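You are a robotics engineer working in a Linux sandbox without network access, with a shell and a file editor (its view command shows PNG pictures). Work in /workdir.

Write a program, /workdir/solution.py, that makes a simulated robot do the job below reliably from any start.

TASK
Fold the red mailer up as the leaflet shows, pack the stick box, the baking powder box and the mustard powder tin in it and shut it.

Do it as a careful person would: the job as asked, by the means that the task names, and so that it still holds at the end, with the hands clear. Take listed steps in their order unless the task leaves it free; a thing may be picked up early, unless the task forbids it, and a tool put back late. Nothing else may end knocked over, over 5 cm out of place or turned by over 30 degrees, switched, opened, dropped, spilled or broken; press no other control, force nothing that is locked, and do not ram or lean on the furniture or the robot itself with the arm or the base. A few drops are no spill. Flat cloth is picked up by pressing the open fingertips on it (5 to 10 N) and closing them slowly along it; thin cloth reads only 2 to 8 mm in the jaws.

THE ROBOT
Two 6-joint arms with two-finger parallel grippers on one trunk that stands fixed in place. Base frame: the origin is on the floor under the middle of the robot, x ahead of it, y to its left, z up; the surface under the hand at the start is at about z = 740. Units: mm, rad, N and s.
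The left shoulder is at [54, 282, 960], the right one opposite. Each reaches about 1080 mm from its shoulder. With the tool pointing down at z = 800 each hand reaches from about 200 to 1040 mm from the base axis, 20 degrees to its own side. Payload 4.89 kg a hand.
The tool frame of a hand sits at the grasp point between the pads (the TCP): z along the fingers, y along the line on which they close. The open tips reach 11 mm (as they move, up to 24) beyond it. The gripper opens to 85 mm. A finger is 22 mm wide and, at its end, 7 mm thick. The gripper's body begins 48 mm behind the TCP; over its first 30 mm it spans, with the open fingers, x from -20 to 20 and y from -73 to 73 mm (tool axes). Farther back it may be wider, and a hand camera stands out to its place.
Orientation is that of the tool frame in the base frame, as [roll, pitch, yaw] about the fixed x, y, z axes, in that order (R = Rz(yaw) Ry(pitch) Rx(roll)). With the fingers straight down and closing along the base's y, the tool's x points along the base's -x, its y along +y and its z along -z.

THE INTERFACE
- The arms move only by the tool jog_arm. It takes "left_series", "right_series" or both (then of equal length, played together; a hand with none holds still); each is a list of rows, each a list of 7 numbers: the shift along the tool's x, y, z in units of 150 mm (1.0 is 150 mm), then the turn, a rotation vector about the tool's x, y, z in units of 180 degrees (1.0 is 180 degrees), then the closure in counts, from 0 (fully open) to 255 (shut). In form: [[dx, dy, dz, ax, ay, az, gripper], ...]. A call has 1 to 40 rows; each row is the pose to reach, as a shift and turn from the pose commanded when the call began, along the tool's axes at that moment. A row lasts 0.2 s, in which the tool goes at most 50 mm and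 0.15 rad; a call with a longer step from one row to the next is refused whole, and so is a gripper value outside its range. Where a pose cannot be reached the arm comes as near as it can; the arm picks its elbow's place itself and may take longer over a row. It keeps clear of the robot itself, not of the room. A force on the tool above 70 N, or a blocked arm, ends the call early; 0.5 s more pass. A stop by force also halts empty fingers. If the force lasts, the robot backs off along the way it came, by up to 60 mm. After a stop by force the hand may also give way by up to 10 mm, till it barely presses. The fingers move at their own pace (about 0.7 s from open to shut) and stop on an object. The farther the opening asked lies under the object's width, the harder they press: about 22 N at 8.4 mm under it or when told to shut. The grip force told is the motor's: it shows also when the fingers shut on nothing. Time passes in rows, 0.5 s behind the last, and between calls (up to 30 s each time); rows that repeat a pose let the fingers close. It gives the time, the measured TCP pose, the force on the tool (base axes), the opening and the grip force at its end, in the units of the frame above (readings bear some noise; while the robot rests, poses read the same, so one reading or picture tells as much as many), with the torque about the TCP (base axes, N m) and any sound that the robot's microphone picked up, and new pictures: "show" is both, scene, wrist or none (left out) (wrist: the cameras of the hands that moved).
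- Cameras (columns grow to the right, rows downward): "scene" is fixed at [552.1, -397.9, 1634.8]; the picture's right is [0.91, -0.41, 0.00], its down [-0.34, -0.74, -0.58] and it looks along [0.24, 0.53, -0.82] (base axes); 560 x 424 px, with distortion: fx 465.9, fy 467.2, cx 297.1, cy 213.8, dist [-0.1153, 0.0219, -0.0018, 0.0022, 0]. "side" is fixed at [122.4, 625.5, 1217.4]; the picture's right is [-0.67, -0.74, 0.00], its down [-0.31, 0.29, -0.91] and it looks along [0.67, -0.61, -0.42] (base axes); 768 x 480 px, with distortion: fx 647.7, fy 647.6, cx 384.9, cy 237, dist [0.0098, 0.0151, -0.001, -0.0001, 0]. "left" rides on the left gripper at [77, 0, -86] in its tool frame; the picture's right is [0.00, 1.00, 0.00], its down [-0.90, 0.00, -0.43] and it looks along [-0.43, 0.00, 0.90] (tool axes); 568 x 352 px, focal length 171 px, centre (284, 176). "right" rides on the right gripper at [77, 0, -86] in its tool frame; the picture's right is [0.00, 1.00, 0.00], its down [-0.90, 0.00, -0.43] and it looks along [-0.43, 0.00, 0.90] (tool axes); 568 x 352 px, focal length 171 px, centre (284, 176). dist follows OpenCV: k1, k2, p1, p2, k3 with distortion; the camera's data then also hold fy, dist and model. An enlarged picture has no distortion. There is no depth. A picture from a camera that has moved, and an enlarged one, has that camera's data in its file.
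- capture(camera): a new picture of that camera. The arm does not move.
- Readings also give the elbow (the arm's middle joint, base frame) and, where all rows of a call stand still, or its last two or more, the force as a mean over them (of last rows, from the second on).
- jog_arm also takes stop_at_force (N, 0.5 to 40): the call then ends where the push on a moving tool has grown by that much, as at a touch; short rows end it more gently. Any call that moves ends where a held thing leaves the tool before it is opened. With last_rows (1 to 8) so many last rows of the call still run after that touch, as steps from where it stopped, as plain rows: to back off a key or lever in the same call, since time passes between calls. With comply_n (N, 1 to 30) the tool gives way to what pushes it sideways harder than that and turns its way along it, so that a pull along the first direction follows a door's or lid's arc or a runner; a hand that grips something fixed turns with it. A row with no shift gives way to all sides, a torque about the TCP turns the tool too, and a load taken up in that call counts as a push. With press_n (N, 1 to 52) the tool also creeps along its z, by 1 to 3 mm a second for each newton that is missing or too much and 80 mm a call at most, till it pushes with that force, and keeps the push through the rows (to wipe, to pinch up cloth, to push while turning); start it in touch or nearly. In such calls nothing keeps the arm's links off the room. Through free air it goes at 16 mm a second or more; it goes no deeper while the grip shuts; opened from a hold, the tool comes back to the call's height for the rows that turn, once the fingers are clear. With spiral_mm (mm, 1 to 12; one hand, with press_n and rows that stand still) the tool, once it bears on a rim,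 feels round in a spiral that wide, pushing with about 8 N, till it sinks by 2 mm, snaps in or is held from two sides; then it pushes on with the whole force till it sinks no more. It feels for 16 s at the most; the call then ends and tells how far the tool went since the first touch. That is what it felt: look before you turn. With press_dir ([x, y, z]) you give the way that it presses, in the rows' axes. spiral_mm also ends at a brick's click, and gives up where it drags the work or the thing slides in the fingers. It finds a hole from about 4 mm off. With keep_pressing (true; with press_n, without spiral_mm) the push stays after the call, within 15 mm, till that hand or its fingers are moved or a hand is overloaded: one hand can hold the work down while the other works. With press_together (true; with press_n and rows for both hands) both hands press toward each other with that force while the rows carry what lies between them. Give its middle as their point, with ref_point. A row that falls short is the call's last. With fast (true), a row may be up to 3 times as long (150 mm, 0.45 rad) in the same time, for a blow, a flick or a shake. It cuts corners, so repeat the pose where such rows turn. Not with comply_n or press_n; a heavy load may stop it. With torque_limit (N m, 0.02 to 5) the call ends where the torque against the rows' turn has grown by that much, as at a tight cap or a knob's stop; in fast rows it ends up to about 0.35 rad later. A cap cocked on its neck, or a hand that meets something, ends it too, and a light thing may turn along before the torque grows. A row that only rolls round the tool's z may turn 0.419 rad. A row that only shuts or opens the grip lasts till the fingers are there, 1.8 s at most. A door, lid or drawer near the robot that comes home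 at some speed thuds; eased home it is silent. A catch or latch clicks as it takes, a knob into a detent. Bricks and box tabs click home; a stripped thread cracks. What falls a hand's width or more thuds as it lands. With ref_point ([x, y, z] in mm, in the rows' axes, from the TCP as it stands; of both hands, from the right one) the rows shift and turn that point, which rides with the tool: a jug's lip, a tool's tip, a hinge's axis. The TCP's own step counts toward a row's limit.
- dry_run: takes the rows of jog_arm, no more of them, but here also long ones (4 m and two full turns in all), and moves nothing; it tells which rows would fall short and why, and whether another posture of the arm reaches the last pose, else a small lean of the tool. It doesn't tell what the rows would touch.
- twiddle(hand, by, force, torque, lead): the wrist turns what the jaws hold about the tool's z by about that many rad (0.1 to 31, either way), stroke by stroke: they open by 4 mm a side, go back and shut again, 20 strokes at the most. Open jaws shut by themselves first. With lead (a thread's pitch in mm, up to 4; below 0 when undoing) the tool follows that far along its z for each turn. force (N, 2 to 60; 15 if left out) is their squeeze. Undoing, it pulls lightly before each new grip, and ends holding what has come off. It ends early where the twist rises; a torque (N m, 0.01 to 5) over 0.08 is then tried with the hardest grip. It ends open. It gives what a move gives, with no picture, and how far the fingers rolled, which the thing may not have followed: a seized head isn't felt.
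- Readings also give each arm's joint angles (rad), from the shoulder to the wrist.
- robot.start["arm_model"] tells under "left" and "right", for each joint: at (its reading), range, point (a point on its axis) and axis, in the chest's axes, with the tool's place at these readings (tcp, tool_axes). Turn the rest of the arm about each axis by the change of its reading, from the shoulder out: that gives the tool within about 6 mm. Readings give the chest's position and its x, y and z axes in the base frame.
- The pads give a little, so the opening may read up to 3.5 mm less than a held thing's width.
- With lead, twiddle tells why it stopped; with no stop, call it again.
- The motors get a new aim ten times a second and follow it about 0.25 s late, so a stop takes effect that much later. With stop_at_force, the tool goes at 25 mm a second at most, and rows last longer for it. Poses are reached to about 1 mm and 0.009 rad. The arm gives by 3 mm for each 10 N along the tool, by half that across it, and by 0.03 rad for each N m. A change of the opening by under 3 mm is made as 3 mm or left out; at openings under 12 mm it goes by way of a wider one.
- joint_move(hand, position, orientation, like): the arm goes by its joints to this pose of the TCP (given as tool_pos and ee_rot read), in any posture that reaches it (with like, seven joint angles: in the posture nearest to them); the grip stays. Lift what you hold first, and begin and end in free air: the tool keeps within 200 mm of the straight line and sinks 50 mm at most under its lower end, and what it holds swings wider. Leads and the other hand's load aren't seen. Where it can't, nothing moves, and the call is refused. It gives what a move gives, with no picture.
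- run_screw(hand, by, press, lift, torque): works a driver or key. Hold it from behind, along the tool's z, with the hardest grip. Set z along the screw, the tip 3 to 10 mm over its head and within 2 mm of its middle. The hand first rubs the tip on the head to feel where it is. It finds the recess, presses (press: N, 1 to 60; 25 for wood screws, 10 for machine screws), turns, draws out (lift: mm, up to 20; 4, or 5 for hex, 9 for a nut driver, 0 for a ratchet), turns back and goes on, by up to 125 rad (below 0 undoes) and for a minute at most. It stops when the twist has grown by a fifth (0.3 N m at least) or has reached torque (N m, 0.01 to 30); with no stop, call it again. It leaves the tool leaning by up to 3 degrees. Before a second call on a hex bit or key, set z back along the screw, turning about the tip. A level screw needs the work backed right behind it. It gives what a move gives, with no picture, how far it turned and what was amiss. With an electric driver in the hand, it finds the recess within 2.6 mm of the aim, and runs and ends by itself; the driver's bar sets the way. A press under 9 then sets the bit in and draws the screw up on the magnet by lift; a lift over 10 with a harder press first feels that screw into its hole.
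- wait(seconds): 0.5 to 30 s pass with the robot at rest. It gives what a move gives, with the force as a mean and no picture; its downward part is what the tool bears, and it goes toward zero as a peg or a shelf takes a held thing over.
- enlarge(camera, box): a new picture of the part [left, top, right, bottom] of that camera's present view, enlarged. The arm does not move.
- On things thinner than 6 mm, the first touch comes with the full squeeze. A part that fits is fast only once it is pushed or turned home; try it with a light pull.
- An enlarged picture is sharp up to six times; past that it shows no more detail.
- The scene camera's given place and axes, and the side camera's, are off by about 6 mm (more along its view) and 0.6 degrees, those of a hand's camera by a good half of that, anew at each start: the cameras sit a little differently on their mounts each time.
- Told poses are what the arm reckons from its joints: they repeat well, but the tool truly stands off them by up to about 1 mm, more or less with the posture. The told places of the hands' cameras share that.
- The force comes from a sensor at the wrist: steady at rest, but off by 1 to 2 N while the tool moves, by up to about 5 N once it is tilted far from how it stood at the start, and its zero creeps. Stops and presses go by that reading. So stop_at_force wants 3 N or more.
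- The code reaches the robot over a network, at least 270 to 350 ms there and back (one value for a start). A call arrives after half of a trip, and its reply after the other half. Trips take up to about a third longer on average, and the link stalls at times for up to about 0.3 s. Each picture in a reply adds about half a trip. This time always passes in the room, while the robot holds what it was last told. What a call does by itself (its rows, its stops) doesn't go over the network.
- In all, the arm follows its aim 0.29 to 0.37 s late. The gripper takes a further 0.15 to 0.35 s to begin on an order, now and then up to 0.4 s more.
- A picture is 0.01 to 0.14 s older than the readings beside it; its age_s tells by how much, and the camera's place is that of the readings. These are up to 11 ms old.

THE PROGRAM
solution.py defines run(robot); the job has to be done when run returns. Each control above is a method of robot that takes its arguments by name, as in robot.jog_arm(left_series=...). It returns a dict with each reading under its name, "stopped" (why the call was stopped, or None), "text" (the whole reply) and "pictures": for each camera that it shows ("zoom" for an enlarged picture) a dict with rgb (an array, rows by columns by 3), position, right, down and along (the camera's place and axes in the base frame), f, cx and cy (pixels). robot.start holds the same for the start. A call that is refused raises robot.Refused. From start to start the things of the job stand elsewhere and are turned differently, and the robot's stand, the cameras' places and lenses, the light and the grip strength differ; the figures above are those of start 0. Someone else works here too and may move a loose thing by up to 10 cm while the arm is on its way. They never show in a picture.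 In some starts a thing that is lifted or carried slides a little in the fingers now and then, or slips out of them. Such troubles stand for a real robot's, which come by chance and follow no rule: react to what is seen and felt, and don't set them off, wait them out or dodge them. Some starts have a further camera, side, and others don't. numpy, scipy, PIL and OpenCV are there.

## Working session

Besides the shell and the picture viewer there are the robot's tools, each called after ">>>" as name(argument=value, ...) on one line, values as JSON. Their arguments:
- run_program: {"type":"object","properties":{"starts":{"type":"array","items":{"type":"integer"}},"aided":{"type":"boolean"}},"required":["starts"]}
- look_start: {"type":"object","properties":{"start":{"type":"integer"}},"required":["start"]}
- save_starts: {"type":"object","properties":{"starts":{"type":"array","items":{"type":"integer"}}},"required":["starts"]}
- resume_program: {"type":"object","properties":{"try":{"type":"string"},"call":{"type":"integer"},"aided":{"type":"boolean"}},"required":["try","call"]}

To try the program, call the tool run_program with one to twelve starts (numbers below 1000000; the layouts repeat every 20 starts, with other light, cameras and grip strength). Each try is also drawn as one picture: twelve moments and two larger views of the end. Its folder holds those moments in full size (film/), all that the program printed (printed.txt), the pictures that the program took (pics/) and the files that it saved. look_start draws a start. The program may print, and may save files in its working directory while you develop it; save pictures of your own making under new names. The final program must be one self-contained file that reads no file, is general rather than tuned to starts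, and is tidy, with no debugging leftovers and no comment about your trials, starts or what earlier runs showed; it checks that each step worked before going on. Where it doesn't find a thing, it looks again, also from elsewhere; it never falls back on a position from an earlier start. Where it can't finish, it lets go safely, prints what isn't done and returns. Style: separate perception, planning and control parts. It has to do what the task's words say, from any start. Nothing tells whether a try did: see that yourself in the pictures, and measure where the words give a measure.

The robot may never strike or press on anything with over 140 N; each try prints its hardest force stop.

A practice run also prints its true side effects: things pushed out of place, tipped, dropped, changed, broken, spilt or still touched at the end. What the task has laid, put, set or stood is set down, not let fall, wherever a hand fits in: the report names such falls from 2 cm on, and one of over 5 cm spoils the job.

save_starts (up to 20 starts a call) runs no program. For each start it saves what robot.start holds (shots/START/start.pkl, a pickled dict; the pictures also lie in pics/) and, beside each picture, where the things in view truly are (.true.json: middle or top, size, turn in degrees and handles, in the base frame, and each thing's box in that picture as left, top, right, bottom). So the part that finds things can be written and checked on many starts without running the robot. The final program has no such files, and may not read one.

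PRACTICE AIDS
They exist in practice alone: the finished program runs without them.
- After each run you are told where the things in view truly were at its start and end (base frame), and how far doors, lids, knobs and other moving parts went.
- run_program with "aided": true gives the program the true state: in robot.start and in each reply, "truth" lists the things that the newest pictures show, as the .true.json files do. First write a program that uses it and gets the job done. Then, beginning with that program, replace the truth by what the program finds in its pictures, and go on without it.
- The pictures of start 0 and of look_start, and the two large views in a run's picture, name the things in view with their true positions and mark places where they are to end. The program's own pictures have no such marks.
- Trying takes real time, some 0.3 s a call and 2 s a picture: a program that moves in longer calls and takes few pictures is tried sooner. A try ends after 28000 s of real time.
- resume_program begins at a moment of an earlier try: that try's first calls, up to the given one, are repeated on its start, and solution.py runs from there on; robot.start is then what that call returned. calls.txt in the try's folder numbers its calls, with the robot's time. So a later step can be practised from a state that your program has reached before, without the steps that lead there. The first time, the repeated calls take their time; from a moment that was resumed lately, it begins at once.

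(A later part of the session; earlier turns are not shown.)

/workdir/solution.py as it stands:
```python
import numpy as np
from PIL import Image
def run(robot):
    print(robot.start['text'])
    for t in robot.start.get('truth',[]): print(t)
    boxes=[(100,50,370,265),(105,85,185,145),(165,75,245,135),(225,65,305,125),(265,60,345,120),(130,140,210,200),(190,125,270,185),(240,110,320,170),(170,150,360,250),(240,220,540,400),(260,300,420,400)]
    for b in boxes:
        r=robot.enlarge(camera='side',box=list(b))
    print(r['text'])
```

>>> run_program(starts=[0], aided=true)

```text
start 0: the program ran to its end; ended at 6 s after 11 calls; force stops 0; side effects: none; picture: runs/002_start0/film.png
truly, at the start (base frame, mm): red mailer middle [694.0, 46.0, 741.0], turned -81.0 degrees; stick box middle [784.0, 383.0, 749.0], turned 92.0 degrees; red mailer inside top [698.0, 47.0, 743.0], turned -81.0 degrees; baking powder box middle [971.0, -245.0, 749.0], turned 135.0 degrees; mustard powder tin middle [931.0, -143.0, 749.0], turned -16.0 degrees; red mailer right front ear middle [626.0, -87.0, 741.0], turned to -0.0 degrees (shut 90.0, open 0.0); red mailer right inner wall middle [727.0, -156.0, 741.0], turned to 0.0 degrees (shut 90.0, open 0.0); red mailer left inner wall middle [661.0, 249.0, 741.0], turned to 0.0 degrees (shut 90.0, open 0.0); red mailer right wall top middle [721.0, -121.0, 741.0], turned to 0.0 degrees (shut 90.0, open 0.0); red mailer left front ear middle [587.0, 150.0, 741.0], turned to -0.0 degrees (shut 90.0, open 0.0); red mailer left wall top middle [667.0, 213.0, 741.0], turned to 0.0 degrees (shut 90.0, open 0.0); red mailer left outer wall middle [673.0, 176.0, 741.0], turned to -0.0 degrees (shut 90.0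, open 0.0); red mailer right outer wall middle [715.0, -84.0, 741.0], turned to -0.0 degrees (shut 90.0, open 0.0); red mailer left back ear middle [762.0, 179.0, 741.0], turned to 0.0 degrees (shut 90.0, open 0.0); red mailer front wall middle [606.0, 32.0, 741.0], turned to 0.0 degrees (shut 90.0, open 0.0); red mailer right back ear middle [801.0, -58.0, 741.0], turned to 0.0 degrees (shut 90.0, open 0.0)
truly, at the end (base frame, mm): red mailer middle [694.0, 46.0, 741.0], turned -81.0 degrees; stick box middle [784.0, 383.0, 749.0], turned 92.0 degrees; red mailer inside top [698.0, 47.0, 743.0], turned -81.0 degrees; baking powder box middle [971.0, -245.0, 749.0], turned 135.0 degrees; mustard powder tin middle [931.0, -143.0, 749.0], turned -16.0 degrees; red mailer right front ear middle [626.0, -87.0, 741.0], turned to -0.0 degrees (shut 90.0, open 0.0); red mailer right inner wall middle [727.0, -156.0, 741.0], turned to 0.0 degrees (shut 90.0, open 0.0); red mailer left inner wall middle [661.0, 249.0, 741.0], turned to 0.0 degrees (shut 90.0, open 0.0); red mailer right wall top middle [721.0, -121.0, 741.0], turned to 0.0 degrees (shut 90.0, open 0.0); red mailer left front ear middle [587.0, 150.0, 741.0], turned to -0.0 degrees (shut 90.0, open 0.0); red mailer left wall top middle [667.0, 213.0, 741.0], turned to 0.0 degrees (shut 90.0, open 0.0); red mailer left outer wall middle [673.0, 176.0, 741.0], turned to -0.0 degrees (shut 90.0, open 0.0); red mailer right outer wall middle [715.0, -84.0, 741.0], turned to -0.0 degrees (shut 90.0, open 0.0); red mailer left back ear middle [762.0, 179.0, 741.0], turned to 0.0 degrees (shut 90.0, open 0.0); red mailer front wall middle [606.0, 32.0, 741.0], turned to 0.0 degrees (shut 90.0, open 0.0); red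 mailer right back ear middle [801.0, -58.0, 741.0], turned to 0.0 degrees (shut 90.0, open 0.0)
truly, parts that move: red mailer right front ear turns from 90 (shut) to 0 (open) degrees: -0 at the start, -0 to -0 on the way, -0 at the end; red mailer right inner wall turns from 90 (shut) to 0 (open) degrees: 0 at the start, 0 to 0 on the way, 0 at the end; red mailer left inner wall turns from 90 (shut) to 0 (open) degrees: 0 at the start, 0 to 0 on the way, 0 at the end; red mailer right wall top turns from 90 (shut) to 0 (open) degrees: 0 at the start, 0 to 0 on the way, 0 at the end; red mailer left front ear turns from 90 (shut) to 0 (open) degrees: -0 at the start, -0 to -0 on the way, -0 at the end; red mailer left wall top turns from 90 (shut) to 0 (open) degrees: 0 at the start, 0 to 0 on the way, 0 at the end; red mailer left outer wall turns from 90 (shut) to 0 (open) degrees: -0 at the start, -0 to -0 on the way, -0 at the end; red mailer right outer wall turns from 90 (shut) to 0 (open) degrees: -0 at the start, -0 to -0 on the way, -0 at the end
top_z': [740.0, 758.0]}
{'name': 'mustard powder tin', 'centre': [931.0, -143.0, 749.0], 'size': [51.0, 51.0, 18.0], 'yaw': -16.0, 'tilt': 0, 'foot_top_z': [740.0, 758.0]}
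{'name': 'red mailer right front ear', 'centre': [626.0, -87.0, 741.0], 'handles': [[633.0, -105.0, 741.0]], 'moves': 'turns', 'axis': [-0.99, -0.16, 0.0], 'pivot': [620.0, -62.0, 741.0], 'now': -0.0, 'shut_open': [90.0, 0.0]}
{'name': 'red mailer right inner wall', 'centre': [727.0, -156.0, 741.0], 'handles': [[731.0, -181.0, 741.0]], 'moves': 'turns', 'axis': [-0.99, -0.16, 0.0], 'pivot': [722.0, -124.0, 741.0], 'now': 0.0, 'shut_open': [90.0, 0.0]}
{'name': 'red mailer left inner wall', 'centre': [661.0, 249.0, 741.0], 'handles': [[657.0, 274.0, 741.0]], 'moves': 'turns', 'axis': [0.99, 0.16, 0.0], 'pivot': [666.0, 216.0, 741.0], 'now': 0.0, 'shut_open': [90.0, 0.0]}
{'name': 'red mailer right wall top', 'centre': [721.0, -121.0, 741.0], 'moves': 'turns', 'axis': [-0.99, -0.16, 0.0], 'pivot': [721.0, -117.0, 741.0], 'now': 0.0, 'shut_open': [90.0, 0.0]}
{'name': 'red mailer left front ear', 'centre': [587.0, 150.0, 741.0], 'handles': [[588.0, 170.0, 741.0]], 'moves': 'turns', 'axis': [0.99, 0.16, 0.0], 'pivot': [589.0, 125.0, 741.0], 'now': -0.0, 'shut_open': [90.0, 0.0]}
{'name': 'red mailer left wall top', 'centre': [667.0, 213.0, 741.0], 'moves': 'turns', 'axis': [0.99, 0.16, 0.0], 'pivot': [668.0, 209.0, 741.0], 'now': 0.0, 'shut_open': [90.0, 0.0]}
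{'name': 'red mailer left outer wall', 'centre': [673.0, 176.0, 741.0], 'moves': 'turns', 'axis': [0.99, 0.16, 0.0], 'pivot': [678.0, 143.0, 741.0], 'now': -0.0, 'shut_open': [90.0, 0.0]}
{'name': 'red mailer right outer wall', 'centre': [715.0, -84.0, 741.0], 'moves': 'turns', 'axis': [-0.99, -0.16, 0.0], 'pivot': [710.0, -51.0, 741.0], 'now': -0.0, 'shut_open': [90.0, 0.0]}
{'name': 'red mailer left back ear', 'centre': [762.0, 179.0, 741.0], 'handles': [[755.0, 197.0, 741.0]], 'moves': 'turns', 'axis': [0.99, 0.16, 0.0], 'pivot': [768.0, 154.0, 741.0], 'now': 0.0, 'shut_open': [90.0, 0.0]}
{'name': 'red mailer front wall', 'centre': [606.0, 32.0, 741.0], 'moves': 'turns', 'axis': [-0.16, 0.99, 0.0], 'pivot': [638.0, 37.0, 741.0], 'now': 0.0, 'shut_open': [90.0, 0.0]}
{'name': 'red mailer right back ear', 'centre': [801.0, -58.0, 741.0], 'handles': [[800.0, -78.0, 741.0]], 'moves': 'turns', 'axis': [-0.99, -0.16, 0.0], 'pivot': [799.0, -33.0, 741.0], 'now': 0.0, 'shut_open': [90.0, 0.0]}
4.80 times; it has an f, cx and cy of its own
```

```bash
cd /workdir; ls -R runs/002_start0; cat runs/002_start0/calls.txt; python3 -c "
from PIL import Image
import glob
fs=sorted(glob.glob('runs/002_start0/pics/*zoom*.png'))
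print(fs,[Image.open(f).size for f in fs])
"
```

```text
runs/002_start0:
calls.txt
film
film.png
pics
printed.txt
solution.py

runs/002_start0/film:
00_0s.png
01_0s.png
02_0s.png
03_6s.png
04_6s.png
05_6s.png
06_6s.png
07_6s.png
08_6s.png
09_6s.png
10_6s.png
11_6s.png

runs/002_start0/pics:
000_left.json
000_left.png
000_right.json
000_right.png
000_scene.json
000_scene.png
000_side.json
000_side.png
001_zoom.json
001_zoom.png
002_zoom.json
002_zoom.png
003_zoom.json
003_zoom.png
004_zoom.json
004_zoom.png
005_zoom.json
005_zoom.png
006_zoom.json
006_zoom.png
007_zoom.json
007_zoom.png
008_zoom.json
008_zoom.png
009_zoom.json
009_zoom.png
010_zoom.json
010_zoom.png
012_zoom.json
012_zoom.png
1 0.2 s enlarge
2 0.8 s enlarge
3 1.4 s enlarge
4 2.0 s enlarge
5 2.7 s enlarge
6 3.2 s enlarge
7 3.8 s enlarge
8 4.3 s enlarge
9 4.9 s enlarge
10 5.5 s enlarge
11 6.1 s enlarge
['runs/002_start0/pics/001_zoom.png', 'runs/002_start0/pics/002_zoom.png', 'runs/002_start0/pics/003_zoom.png', 'runs/002_start0/pics/004_zoom.png', 'runs/002_start0/pics/005_zoom.png', 'runs/002_start0/pics/006_zoom.png', 'runs/002_start0/pics/007_zoom.png', 'runs/002_start0/pics/008_zoom.png', 'runs/002_start0/pics/009_zoom.png', 'runs/002_start0/pics/010_zoom.png', 'runs/002_start0/pics/012_zoom.png'] [(768, 480), (768, 480), (768, 480), (768, 480), (768, 480), (768, 480), (768, 480), (768, 480), (768, 480), (768, 480), (768, 480)]
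```

```bash
cd /workdir; python3 -c "
from PIL import Image
import glob
fs=sorted(glob.glob('runs/002_start0/pics/*zoom*.png'))
W=Image.new('RGB',(768*2,480*2))
for j,f in enumerate(fs[1:5]): W.paste(Image.open(f),((j%2)*768,(j//2)*480))
W.save('/tmp/a.png')
for j,f in enumerate(fs[5:9]): W.paste(Image.open(f),((j%2)*768,(j//2)*480))
W.save('/tmp/b.png')
W=Image.new('RGB',(768*2,480*2))
for j,f in enumerate([fs[0]]+fs[9:]): W.paste(Image.open(f),((j%2)*768,(j//2)*480))
W.save('/tmp/c.png')
"
```

```text
(no output)
```

View /tmp/a.png

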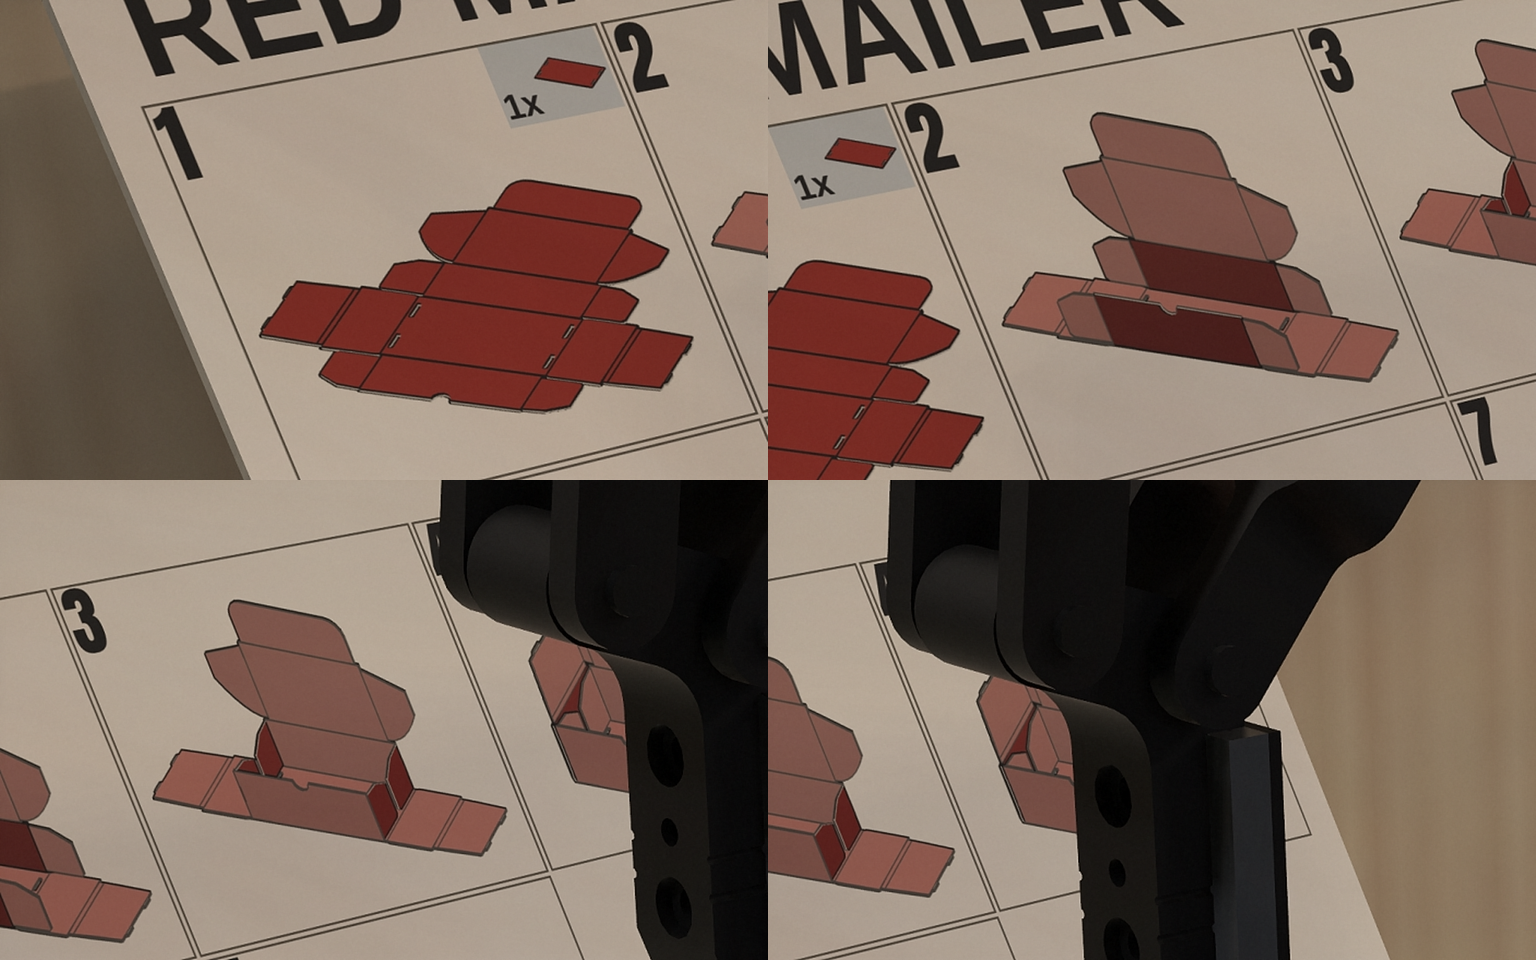

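View /tmp/b.png

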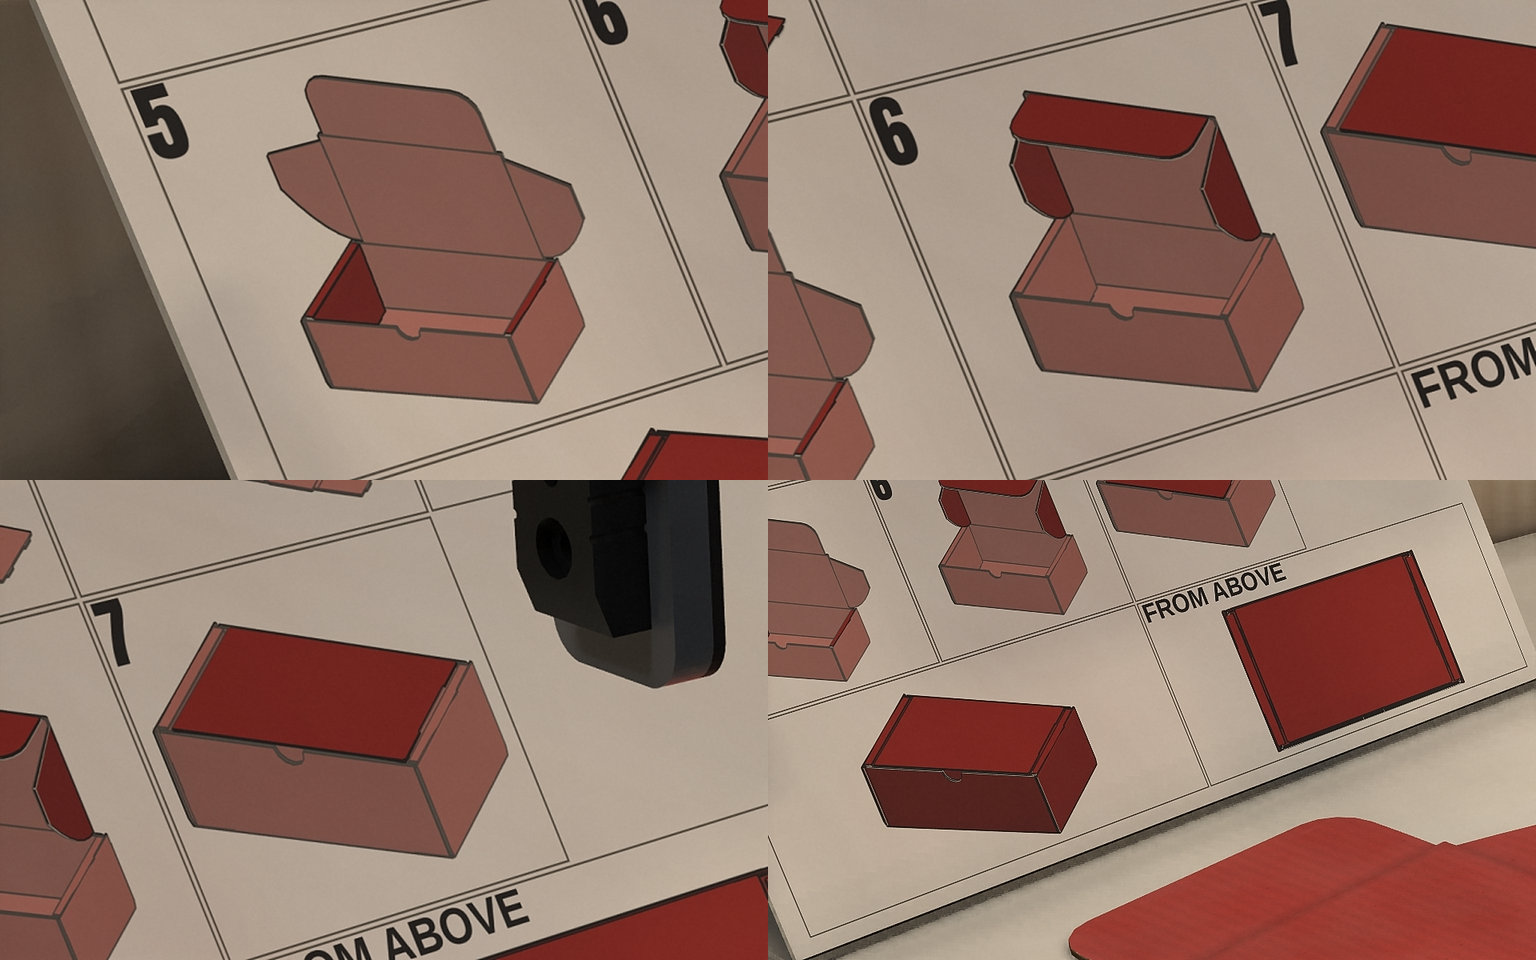

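View /tmp/c.png

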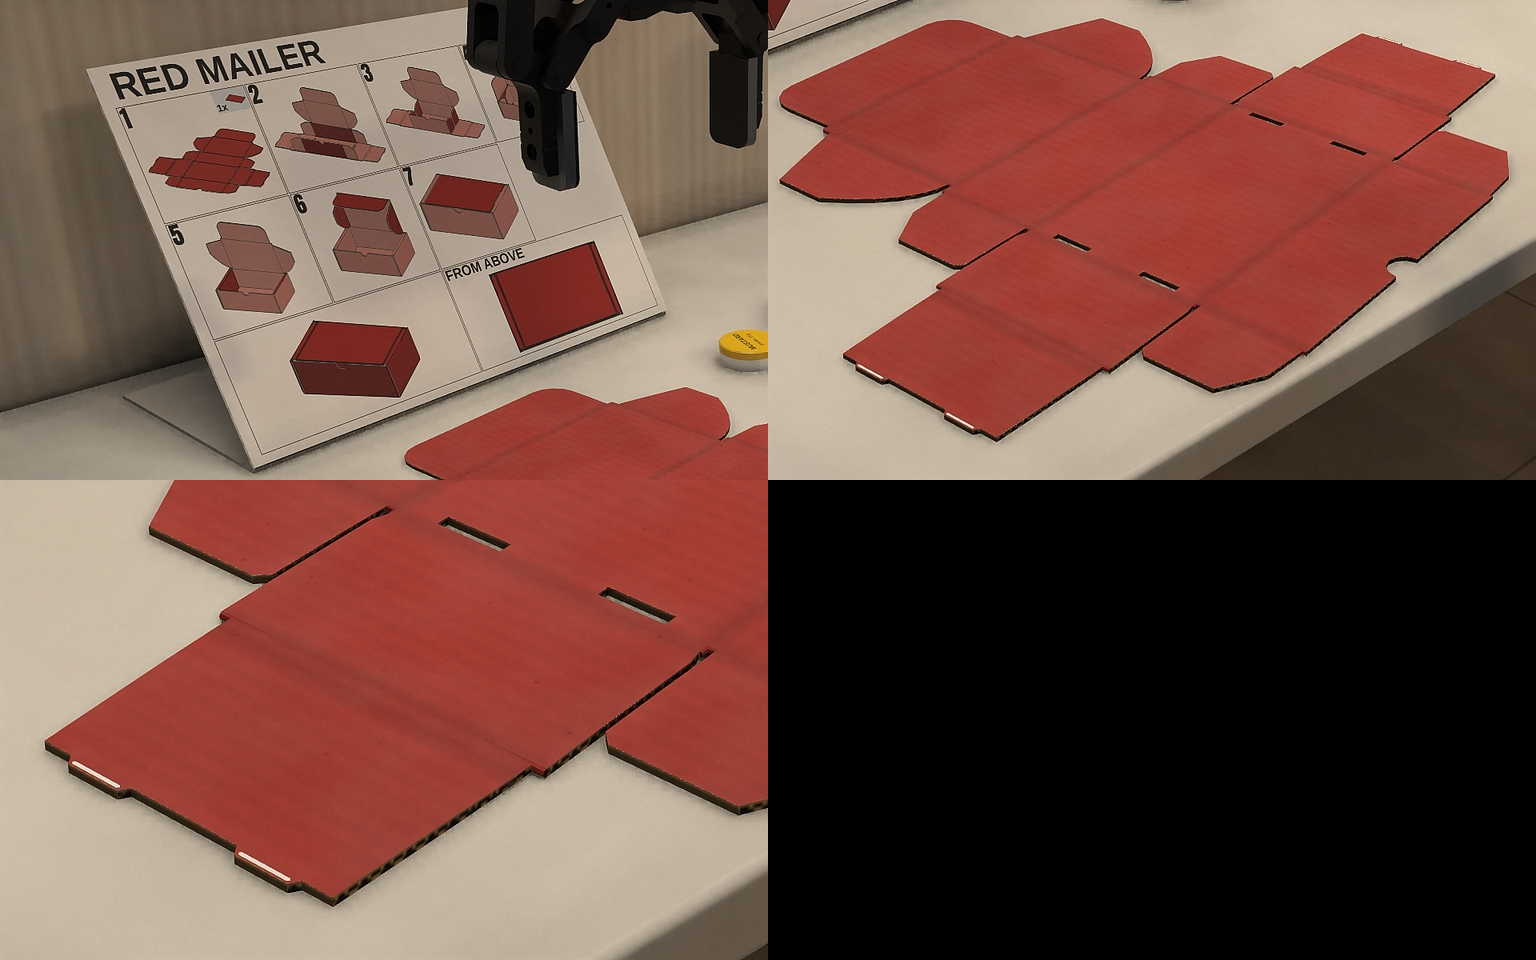

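```bash
cd /workdir; cat > geo.py <<'E'
import json,glob,numpy as np,collections
acc=collections.defaultdict(list)
for s in range(20):
    T={}
    for f in glob.glob(f'shots/{s}/pics/*.true.json'):
        for t in json.load(open(f))['things']: T[t['name']]=t
    m=T['red mailer'];c=np.array(m['centre'])
    l=np.array(T['red mailer left inner wall']['centre']);r=np.array(T['red mailer right inner wall']['centre'])
    a=np.arctan2(*(r-l)[1::-1])
    R=np.array([[np.cos(a),np.sin(a),0],[-np.sin(a),np.cos(a),0],[0,0,1]])
    for n,t in T.items():
        if 'pivot' in t:
            acc[n].append(np.r_[R@(t['pivot']-c),R@(t['centre']-c),R@(t.get('handles',[c])[0]-c),R@t['axis'],t['shut_open']])
np.set_printoptions(precision=1,suppress=True,linewidth=200)
for n,v in sorted(acc.items()): print(n[11:].ljust(18),len(v),np.mean(v,0))
E
python3 geo.py
cat > lib0.py <<'E'
import numpy as np, cv2, time
from scipy.spatial.transform import Rotation as Rot
np.set_printoptions(precision=1,suppress=True,linewidth=200)
def unit(v):
    v=np.asarray(v,float); return v/np.linalg.norm(v)
def Rz(a): return Rot.from_rotvec([0,0,a]).as_matrix()
def rot(v): return Rot.from_rotvec(v).as_matrix()
def rvec(R): return Rot.from_matrix(R).as_rotvec()
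DOWN=np.diag([-1.,1,-1])
def frame(z,x):
    z=unit(z); x=unit(np.asarray(x,float)-z*np.dot(x,z)); return np.c_[x,np.cross(z,x),z]
class Bot:
    def __init__(s,robot):
        s.r=robot; s.last=robot.start; s.grip={'left':0,'right':0}; s.cmd={}
        for h in s.grip:
            s.sync(h); s.grip[h]=0 if s.last[h+'_gripper_width']>80 else 255
        s.truth={}; s.note(robot.start)
    def note(s,r):
        if 'left_tool_pos' in r or 'right_tool_pos' in r: s.last={**s.last,**r}
        for t in r.get('truth',[]) or []: s.truth[t['name'].replace('red mailer ','')]=t
        return r
    def meas(s,h): return np.array(s.last[h+'_tool_pos'],float),Rot.from_euler('xyz',s.last[h+'_ee_rot']).as_matrix()
    def sync(s,h): s.cmd[h]=s.meas(h)
    def force(s,h): return np.array(s.last[h+'_wrist_force'])
    def play(s,paths,step=40,turn=0.14,**kw):
        """paths: hand -> list of (p,R,grip); same length"""
        hs=list(paths); n=len(paths[hs[0]]); cur={h:s.cmd[h] for h in hs}; rows={h:[] for h in hs}
        g={h:s.grip[h] for h in hs}
        for i in range(n):
            k=1
            for h in hs:
                p,R=paths[h][i][:2]
                k=max(k,int(np.ceil(np.linalg.norm(p-cur[h][0])/step-1e-9)),int(np.ceil(np.linalg.norm(rvec(cur[h][1].T@R))/turn-1e-9)))
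            for h in hs:
                p,R=paths[h][i][:2]; p=np.asarray(p,float); p0,R0=cur[h]; w=rvec(R0.T@R)
                if len(paths[h][i])>2 and paths[h][i][2] is not None: g[h]=paths[h][i][2]
                for j in range(1,k+1): rows[h].append((p0+(p-p0)*j/k,R0@rot(w*j/k),g[h]))
                cur[h]=(p,R)
        N=len(rows[hs[0]]); i=0
        while i<N:
            j=min(N,i+40)
            while j>i+1 and any(np.linalg.norm(rvec(s.cmd[h][1].T@r[1]))>2.8 for h in hs for r in rows[h][i:j]): j-=1
            a={}
            for h in hs:
                p0,R0=s.cmd[h]
                a[h+'_series']=[[*map(float,R0.T@(p-p0)/150),*map(float,rvec(R0.T@R)/np.pi),int(gg)] for p,R,gg in rows[h][i:j]]
            r=s.note(s.r.jog_arm(**a,**kw))
            for h in hs:
                s.cmd[h]=rows[h][j-1][:2]; s.grip[h]=rows[h][j-1][2]
            if r['stopped']:
                print('  STOP',r['stopped'])
                for h in hs: s.sync(h)
                return r
            if 'press_n' in kw:
                for h in hs: s.sync(h)
            i=j
        return r
    def go(s,h,p,R=None,grip=None,**kw):
        return s.play({h:[(np.asarray(p,float),s.cmd[h][1] if R is None else R,grip)]},**kw)
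    def err(s,h):
        p,R=s.meas(h); return p-s.cmd[h][0],np.degrees(rvec(R@s.cmd[h][1].T))
E
cat > exp.py <<'E'
def run(robot):
    b=Bot(robot)
    m=b.truth['red mailer']; c=np.array(m['centre']); a=np.radians(m['yaw'])
    M=Rz(a)
    b.go('left',[450,450,1050])
    tilt=rot([0,np.arctan2(.43,.9),0])
    for k,(x,y) in enumerate([(0,60),(-110,0),(110,0),(0,170)]):
        R=DOWN@tilt
        cam=c+M@[x,y,0]+[0,0,300]
        r=b.go('right',cam-R@[77,0,-86],R,show='wrist')
        print(b.err('right'))
        z=robot.enlarge(camera='right',box=[150,80,418,250])
        print(z['text'])
    print(r['text'])
    r=b.go('right',c+[0,0,60],DOWN,255); print(b.err('right'))
    r=b.go('right',c+[0,0,15],DOWN,255,stop_at_force=4); print(r['text'])
    for cam,box in (('side',[330,150,530,330]),('scene',[200,190,350,330])):
        robot.enlarge(camera=cam,box=box)
    r=b.go('right',c+[0,0,200],DOWN,255); print(b.err('right'))
E
cat lib0.py exp.py > solution.py
```

```text
Traceback (most recent call last):
  File "/workdir/geo.py", line 8, in <module>
    l=np.array(T['red mailer left inner wall']['centre']);r=np.array(T['red mailer right inner wall']['centre'])
               ~^^^^^^^^^^^^^^^^^^^^^^^^^^^^^^
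KeyError: 'red mailer left inner wall'
```

>>> run_program(starts=[0], aided=true)

```text
start 0: the program ran to its end; ended at 23 s after 14 calls; force stops 0; side effects: none; picture: runs/003_start0/film.png
truly, at the start (base frame, mm): red mailer middle [694.0, 46.0, 741.0], turned -81.0 degrees; stick box middle [784.0, 383.0, 749.0], turned 92.0 degrees; red mailer inside top [698.0, 47.0, 743.0], turned -81.0 degrees; baking powder box middle [971.0, -245.0, 749.0], turned 135.0 degrees; mustard powder tin middle [931.0, -143.0, 749.0], turned -16.0 degrees; red mailer right front ear middle [626.0, -87.0, 741.0], turned to -0.0 degrees (shut 90.0, open 0.0); red mailer right inner wall middle [727.0, -156.0, 741.0], turned to 0.0 degrees (shut 90.0, open 0.0); red mailer left inner wall middle [661.0, 249.0, 741.0], turned to 0.0 degrees (shut 90.0, open 0.0); red mailer right wall top middle [721.0, -121.0, 741.0], turned to 0.0 degrees (shut 90.0, open 0.0); red mailer left front ear middle [587.0, 150.0, 741.0], turned to -0.0 degrees (shut 90.0, open 0.0); red mailer left wall top middle [667.0, 213.0, 741.0], turned to 0.0 degrees (shut 90.0, open 0.0); red mailer left outer wall middle [673.0, 176.0, 741.0], turned to -0.0 degrees (shut 90.0, open 0.0); red mailer right outer wall middle [715.0, -84.0, 741.0], turned to -0.0 degrees (shut 90.0, open 0.0); red mailer left back ear middle [762.0, 179.0, 741.0], turned to 0.0 degrees (shut 90.0, open 0.0); red mailer front wall middle [606.0, 32.0, 741.0], turned to 0.0 degrees (shut 90.0, open 0.0); red mailer right back ear middle [801.0, -58.0, 741.0], turned to 0.0 degrees (shut 90.0, open 0.0)
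truly, at the end (base frame, mm): red mailer middle [694.0, 46.0, 742.0], turned -81.0 degrees; stick box middle [784.0, 383.0, 749.0], turned 92.0 degrees; red mailer inside top [698.0, 47.0, 743.0], turned -81.0 degrees; baking powder box middle [971.0, -245.0, 749.0], turned 135.0 degrees; mustard powder tin middle [931.0, -143.0, 749.0], turned -16.0 degrees; red mailer front wall middle [606.0, 32.0, 742.0], turned to -0.1 degrees (shut 90.0, open 0.0); red mailer back wall middle [783.0, 61.0, 742.0], turned to 0.0 degrees (shut 90.0, open 0.0); red mailer left outer wall middle [673.0, 177.0, 742.0], turned to -0.0 degrees (shut 90.0, open 0.0); red mailer right outer wall middle [716.0, -84.0, 742.0], turned to 0.0 degrees (shut 90.0, open 0.0); red mailer left front ear middle [588.0, 150.0, 742.0], turned to -0.0 degrees (shut 90.0, open 0.0); red mailer right front ear middle [626.0, -87.0, 742.0], turned to 0.0 degrees (shut 90.0, open 0.0); red mailer left back ear middle [763.0, 179.0, 742.0], turned to -0.0 degrees (shut 90.0, open 0.0); red mailer right back ear middle [801.0, -58.0, 742.0], turned to 0.0 degrees (shut 90.0, open 0.0); red mailer left wall top middle [667.0, 213.0, 742.0], turned to -0.0 degrees (shut 90.0, open 0.0); red mailer right wall top middle [722.0, -120.0, 742.0], turned to -0.0 degrees (shut 90.0, open 0.0); red mailer lid middle [871.0, 75.0, 741.0], turned to 0.0 degrees (shut 90.0, open 0.0)
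truly, parts that move: red mailer right front ear turns from 90 (shut) to 0 (open) degrees: -0 at the start, -0 to -0 on the way, 0 at the end; red mailer right inner wall turns from 90 (shut) to 0 (open) degrees: 0 at the start, 0 to 0 on the way, -0 at the end; red mailer left inner wall turns from 90 (shut) to 0 (open) degrees: 0 at the start, 0 to 0 on the way, 0 at the end; red mailer right wall top turns from 90 (shut) to 0 (open) degrees: 0 at the start, 0 to 0 on the way, -0 at the end; red mailer left front ear turns from 90 (shut) to 0 (open) degrees: -0 at the start, -0 to -0 on the way, -0 at the end; red mailer left wall top turns from 90 (shut) to 0 (open) degrees: 0 at the start, 0 to 0 on the way, -0 at the end; red mailer left outer wall turns from 90 (shut) to 0 (open) degrees: -0 at the start, -0 to -0 on the way, -0 at the end; red mailer right outer wall turns from 90 (shut) to 0 (open) degrees: -0 at the start, -0 to -0 on the way, 0 at the end
and cy of its own
(array([-38.2, -48.8,   4.3]), array([ 0. , -4.1, -0. ]))
2.07 times; it has an f, cx and cy of its own
(array([-38.5, -48.7,   6. ]), array([ 0.1, -4.1, -0.1]))
2.07 times; it has an f, cx and cy of its own
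(array([-119.6, -121. ,   10.4]), array([ 0.2, -4.2, -0. ]))
2.07 times; it has an f, cx and cy of its own
clock: 13.7
left_tool_pos: [449.8, 449.9, 1050.2]
left_ee_rot: [3.142, 0.0, -3.14]
left_wrist_force: [-0.7, -0.1, 0.4]
left_wrist_torque: [0.02, -0.1, 0.0]
left_gripper_width: 85.3
left_gripper_force: 0.0
left_joint angles: [-0.426, -0.279, 0.0, 2.046, 1.766, 1.571, -0.426]
left_elbow: [-44.1, 365.2, 1369.1]
right_tool_pos: [774.7, -48.4, 940.6]
right_ee_rot: [3.138, -0.373, -3.141]
right_wrist_force: [-0.6, -0.3, 0.5]
right_wrist_torque: [0.04, -0.11, -0.02]
right_gripper_width: 85.3
right_gripper_force: 0.1
right_joint angles: [0.281, 1.26, 0.0, 0.024, 0.925, 1.466, 0.262]
right_elbow: [447.1, -301.0, 1089.8]
right hand out of reach, approached as far as the arm can: row 3 (row 3: joint 3 at its end (1 is at the shoulder); short by 7.0 mm and 0.0 rad)
right joints allow a turn about the tool's z of: [2.793, -3.316]
chest position: [-0.1, 0.0, 959.9]
chest axes: [[1.0, 0.0001, 0.0001], [-0.0001, 1.0, 0.0], [-0.0001, 0.0, 1.0]]
(array([-109.3, -120.5,   -3.4]), array([ 0.3, -4.4,  0.1]))
  STOP stopped in row 2 (right hand): the force on the tool changed by as much as was asked; the commanded pose now lies on the row's line, as far along as the tool got
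clock: 19.6
left_tool_pos: [450.0, 449.7, 1050.1]
left_ee_rot: [3.142, 0.0, -3.142]
left_wrist_force: [-0.1, -0.6, 0.7]
left_wrist_torque: [0.07, -0.03, 0.0]
left_gripper_width: 85.3
left_gripper_force: 0.2
left_joint angles: [-0.426, -0.279, 0.0, 2.046, 1.766, 1.571, -0.426]
left_elbow: [-44.1, 365.2, 1369.1]
right_tool_pos: [587.0, -74.1, 767.3]
right_ee_rot: [3.136, 0.075, -3.14]
right_wrist_force: [0.8, 0.4, 1.4]
right_wrist_torque: [-0.02, 0.04, 0.01]
right_gripper_width: 0.0
right_gripper_force: 12.4
right_joint angles: [0.375, 0.63, 0.0, 1.82, 2.522, 1.593, 0.374]
right_elbow: [290.0, -322.2, 1302.9]
right joints allow a turn about the tool's z of: [2.618, -3.316]
chest position: [0.0, 0.0, 959.9]
chest axes: [[1.0, 0.0, 0.0], [0.0, 1.0, 0.0], [0.0, 0.0, 1.0]]
stopped in row 2 (right hand): the force on the tool changed by as much as was asked; the commanded pose now lies on the row's line, as far along as the tool got
(array([-0.4, -0.5, -0.4]), array([-0.4,  0. , -0.1]))
```

```bash
cd /workdir; sed -i "s/    m=T\['red mailer'\];c/    if 'red mailer left inner wall' not in T or 'red mailer right inner wall' not in T: continue\n    m=T['red mailer'];c/" geo.py; python3 geo.py; ls runs/003_start0/pics
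cat > view.py <<'E'
import sys,glob
from PIL import Image
def mont(fs,out,cols=2,w=768,h=480):
    rows=(len(fs)+cols-1)//cols
    W=Image.new('RGB',(w*cols,h*rows))
    for j,f in enumerate(fs):
        i=Image.open(f); s=min(w/i.width,h/i.height); i=i.resize((int(i.width*s),int(i.height*s)),Image.LANCZOS)
        W.paste(i,((j%cols)*w,(j//cols)*h))
    W.save(out)
if __name__=='__main__':
    fs=sorted(glob.glob(sys.argv[1])); cols=int(sys.argv[2]); w=int(sys.argv[3])
    if len(sys.argv)>4: fs=eval('fs['+sys.argv[4]+']') if ':' in sys.argv[4] else [fs[int(k)] for k in sys.argv[4].split(',')]
    print(len(fs),[f.split('/')[-1] for f in fs]); i=Image.open(fs[0]); mont(fs,'/tmp/v.png',cols,w,int(w*i.height/i.width))
E
python3 view.py 'runs/003_start0/pics/*zoom.png' 3 600
```

```text
back wall          7 [ 0.  56.5  0.   0.1 90.1  0.   0.   0.   0.   1.  -0.   0.  90.   0. ]
front wall         12 [  0.1 -56.4   0.    0.2 -89.7   0.    0.    0.    0.   -1.    0.    0.   90.    0. ]
left back ear      16 [ -95.    90.6    0.  -120.3   88.6    0.  -139.5   84.6    0.     0.     1.     0.    90.     0. ]
left front ear     14 [ -94.8  -90.8    0.  -119.8  -88.7    0.  -139.4  -84.9    0.    -0.     1.     0.    90.     0. ]
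left inner wall    16 [-172.1   -0.     0.  -205.1   -0.     0.  -230.4   -0.1    0.     0.     1.     0.    90.     0. ]
left lid wing      10 [ -87.2  176.7    0.  -111.9  178.2    0.  -137.   189.3    0.     0.     1.     0.    90.     0. ]
left outer wall    15 [ -98.3   -0.1    0.  -132.    -0.1    0.     0.     0.     0.     0.     1.     0.    90.     0. ]
left wall top      15 [-165.3   -0.1    0.  -168.9   -0.1    0.     0.     0.     0.     0.     1.     0.    90.     0. ]
lid                4 [ -0.5 123.3   0.    0.  178.4   0.    0.    0.    0.    1.    0.    0.   90.    0. ]
right back ear     9 [ 94.6  90.6   0.  120.   88.8   0.  139.2  84.8   0.   -0.   -1.    0.   90.    0. ]
right front ear    14 [ 95.  -90.6   0.  120.1 -88.7   0.  139.5 -84.8   0.   -0.   -1.    0.   90.    0. ]
right inner wall   16 [172.    0.1   0.  205.1  -0.    0.  230.5   0.1   0.   -0.   -1.    0.   90.    0. ]
right lid wing     3 [ 86.9 176.8   0.  111.8 178.5   0.  137.  189.3   0.   -0.   -1.    0.   90.    0. ]
right outer wall   11 [ 98.2   0.    0.  132.   -0.1   0.    0.    0.    0.   -0.   -1.    0.   90.    0. ]
right wall top     13 [165.2   0.2   0.  168.8   0.1   0.    0.    0.    0.   -0.   -1.    0.   90.    0. ]
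tuck flap          1 [ -0.2 232.9   0.   -0.3 263.    0.   -0.4 284.9   0.    1.    0.    0.   90.    0. ]
000_left.json
000_left.png
000_right.json
000_right.png
000_scene.json
000_scene.png
000_side.json
000_side.png
002_right.json
002_right.png
004_zoom.json
004_zoom.png
005_right.json
005_right.png
006_zoom.json
006_zoom.png
007_right.json
007_right.png
009_zoom.json
009_zoom.png
010_right.json
010_right.png
011_zoom.json
011_zoom.png
015_zoom.json
015_zoom.png
016_zoom.json
016_zoom.png
6 ['004_zoom.png', '006_zoom.png', '009_zoom.png', '011_zoom.png', '015_zoom.png', '016_zoom.png']
```

View /tmp/v.png

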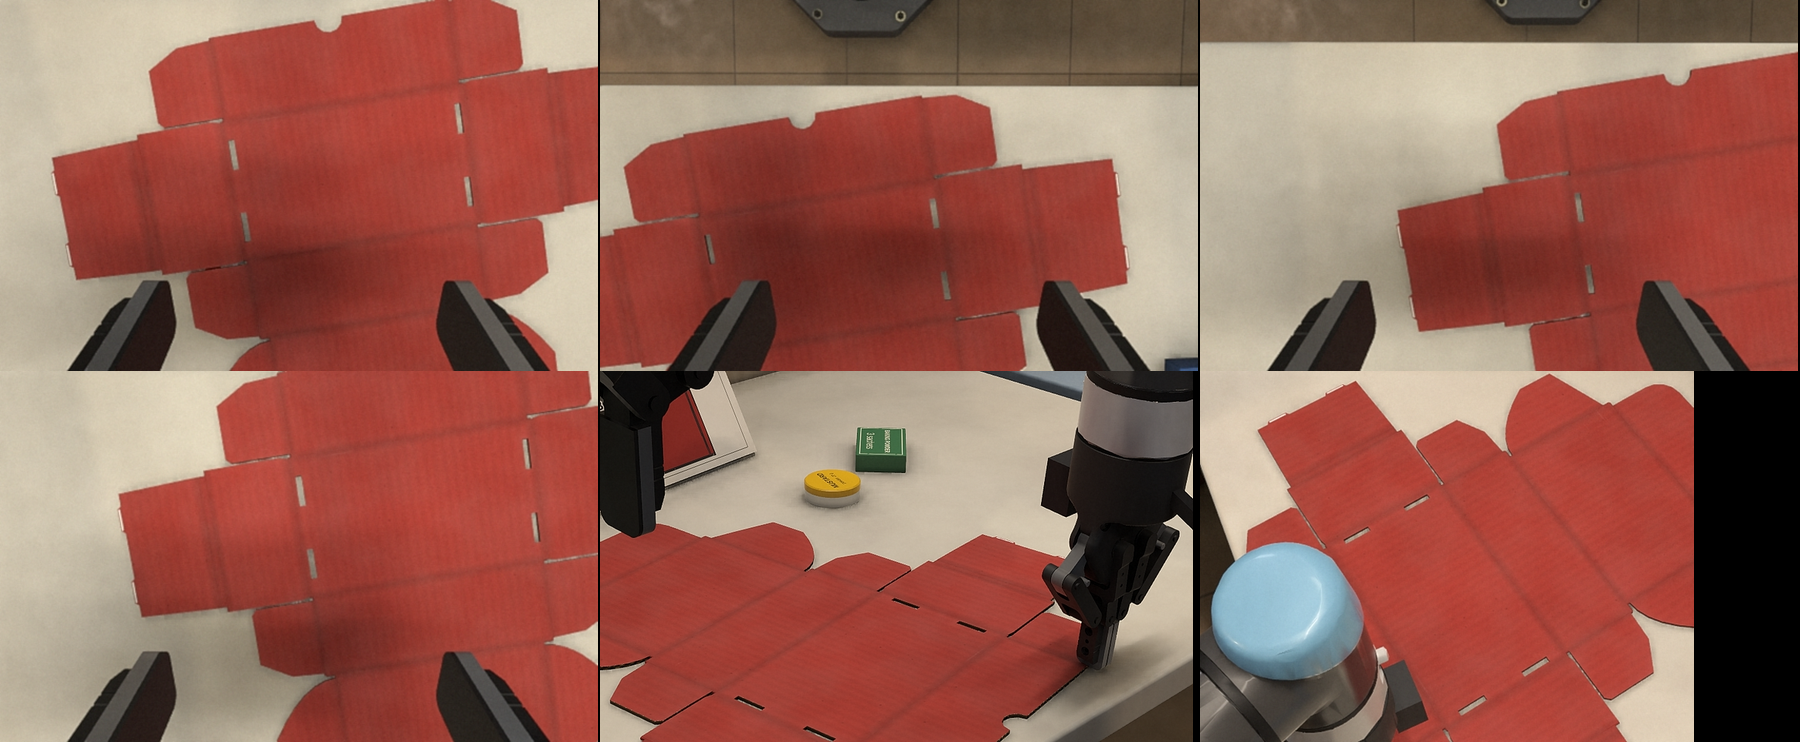

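```bash
cd /workdir; python3 - <<'E'
s=open('lib0.py').read()
s=s.replace("""            if 'press_n' in kw:""","""            if 'short by' in r['text']: print('  SHORT',[l for l in r['text'].split('\\n') if 'short by' in l])
            if 'press_n' in kw or 'short by' in r['text']:""")
s+='''
    def look(s,tag='',cams=('side',),zoom=None):
        for c in cams:
            if zoom is None: s.note(s.r.capture(camera=c))
            else:
                P=s.r.start['pictures'][c]; d=np.asarray(zoom[0])-P['position']; z=d@P['along']
                u=P['cx']+P['f']*(d@P['right'])/z; v=P['cy']+P['f']*(d@P['down'])/z; w=P['f']*zoom[1]/z; H,W=P['rgb'].shape[:2]; h=w*H/W
                u=np.clip(u,w,W-w); v=np.clip(v,h,H-h)
                s.truth={}; s.note(s.r.enlarge(camera=c,box=[int(u-w),int(v-h),int(u+w),int(v+h)]))
        m=s.truth.get('red mailer',{})
        ab=lambda n:''.join(w[0] for w in n.split()).upper()
        print(tag,m.get('centre'),m.get('yaw'),m.get('tilt'),' '.join(f"{ab(n)}={t['now']:.0f}" for n,t in sorted(s.truth.items()) if abs(t.get('now',0))>1))
'''
open('lib0.py','w').write(s)
E
cat > exp.py <<'E'
def run(robot):
    b=Bot(robot)
    m=b.truth['red mailer']; c=np.array(m['centre']); c[2]=740; a=np.radians(m['yaw'])
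    M=Rz(a); W=lambda *p: c+M@np.array(p,float)
    tcp=lambda tip,R: tip-24*R[:,2]
    RL=M@frame([np.sin(.5),0,-np.cos(.5)],[-1,0,0])
    RR=M@frame([-np.sin(.2),0,-np.cos(.2)],[1,0,0])
    b.play({'left':[(tcp(W(-50,30,60),RL),RL,255)],'right':[(tcp(W(50,-131,60),RR),RR,255)]})
    print(b.err('left'),b.err('right'), list(b.last))
    b.go('left',tcp(W(-50,30,12),RL))
    b.go('left',b.cmd['left'][0],press_n=15,keep_pressing=True,press_dir=list(RL.T@[0,0,-1])); print(b.last['text'].split('\n')[-1],b.force('left'),b.meas('left')[0])
    b.go('right',tcp(W(50,-131,10),RR))
    b.go('right',tcp(W(50,-131,-5),RR),stop_at_force=4,step=3); 
    p=b.meas('right')[0]; print(p-tcp(W(50,-131,0),RR),b.force('right'))
    b.go('right',p+[0,0,1.2]); print(b.force('right'),b.meas('right')[0]-p)
    d=list(RR.T@M@[0,1,0])
    b.go('right',b.cmd['right'][0],press_n=6,press_dir=d); print(b.force('right'),b.meas('right')[0]-p)
    Z=(W(0,-40,40),170)
    b.look('touch',zoom=Z)
    p0=b.meas('right')[0]; L=66.5
    arc=lambda t:p0+M@[0,L*(1-np.cos(t)),L*np.sin(t)]
    b.play({'right':[(arc(t),RR) for t in np.radians(np.arange(2,31,2))]},press_n=6,press_dir=d); print(b.force('right'),b.meas('right')[0]-arc(np.radians(30)))
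    b.look('30',zoom=Z)
    h=40
    for ang in (45,60,90,110,130):
        t=np.radians(ang); hh=min(h,L*np.sin(t)-10)
        q=p0+M@[0,L-hh/np.tan(t),hh]
        b.go('right',q,step=8); print(b.force('right'))
        b.look(f'{ang}',zoom=Z)
        if ang>50:
            b.go('right',p0+M@[0,-10,20],step=20)
            b.look(f'  released',zoom=Z)
    robot.wait(seconds=20); b.look('later',zoom=Z)
E
cat lib0.py exp.py > solution.py
```

```text
(no output)
```

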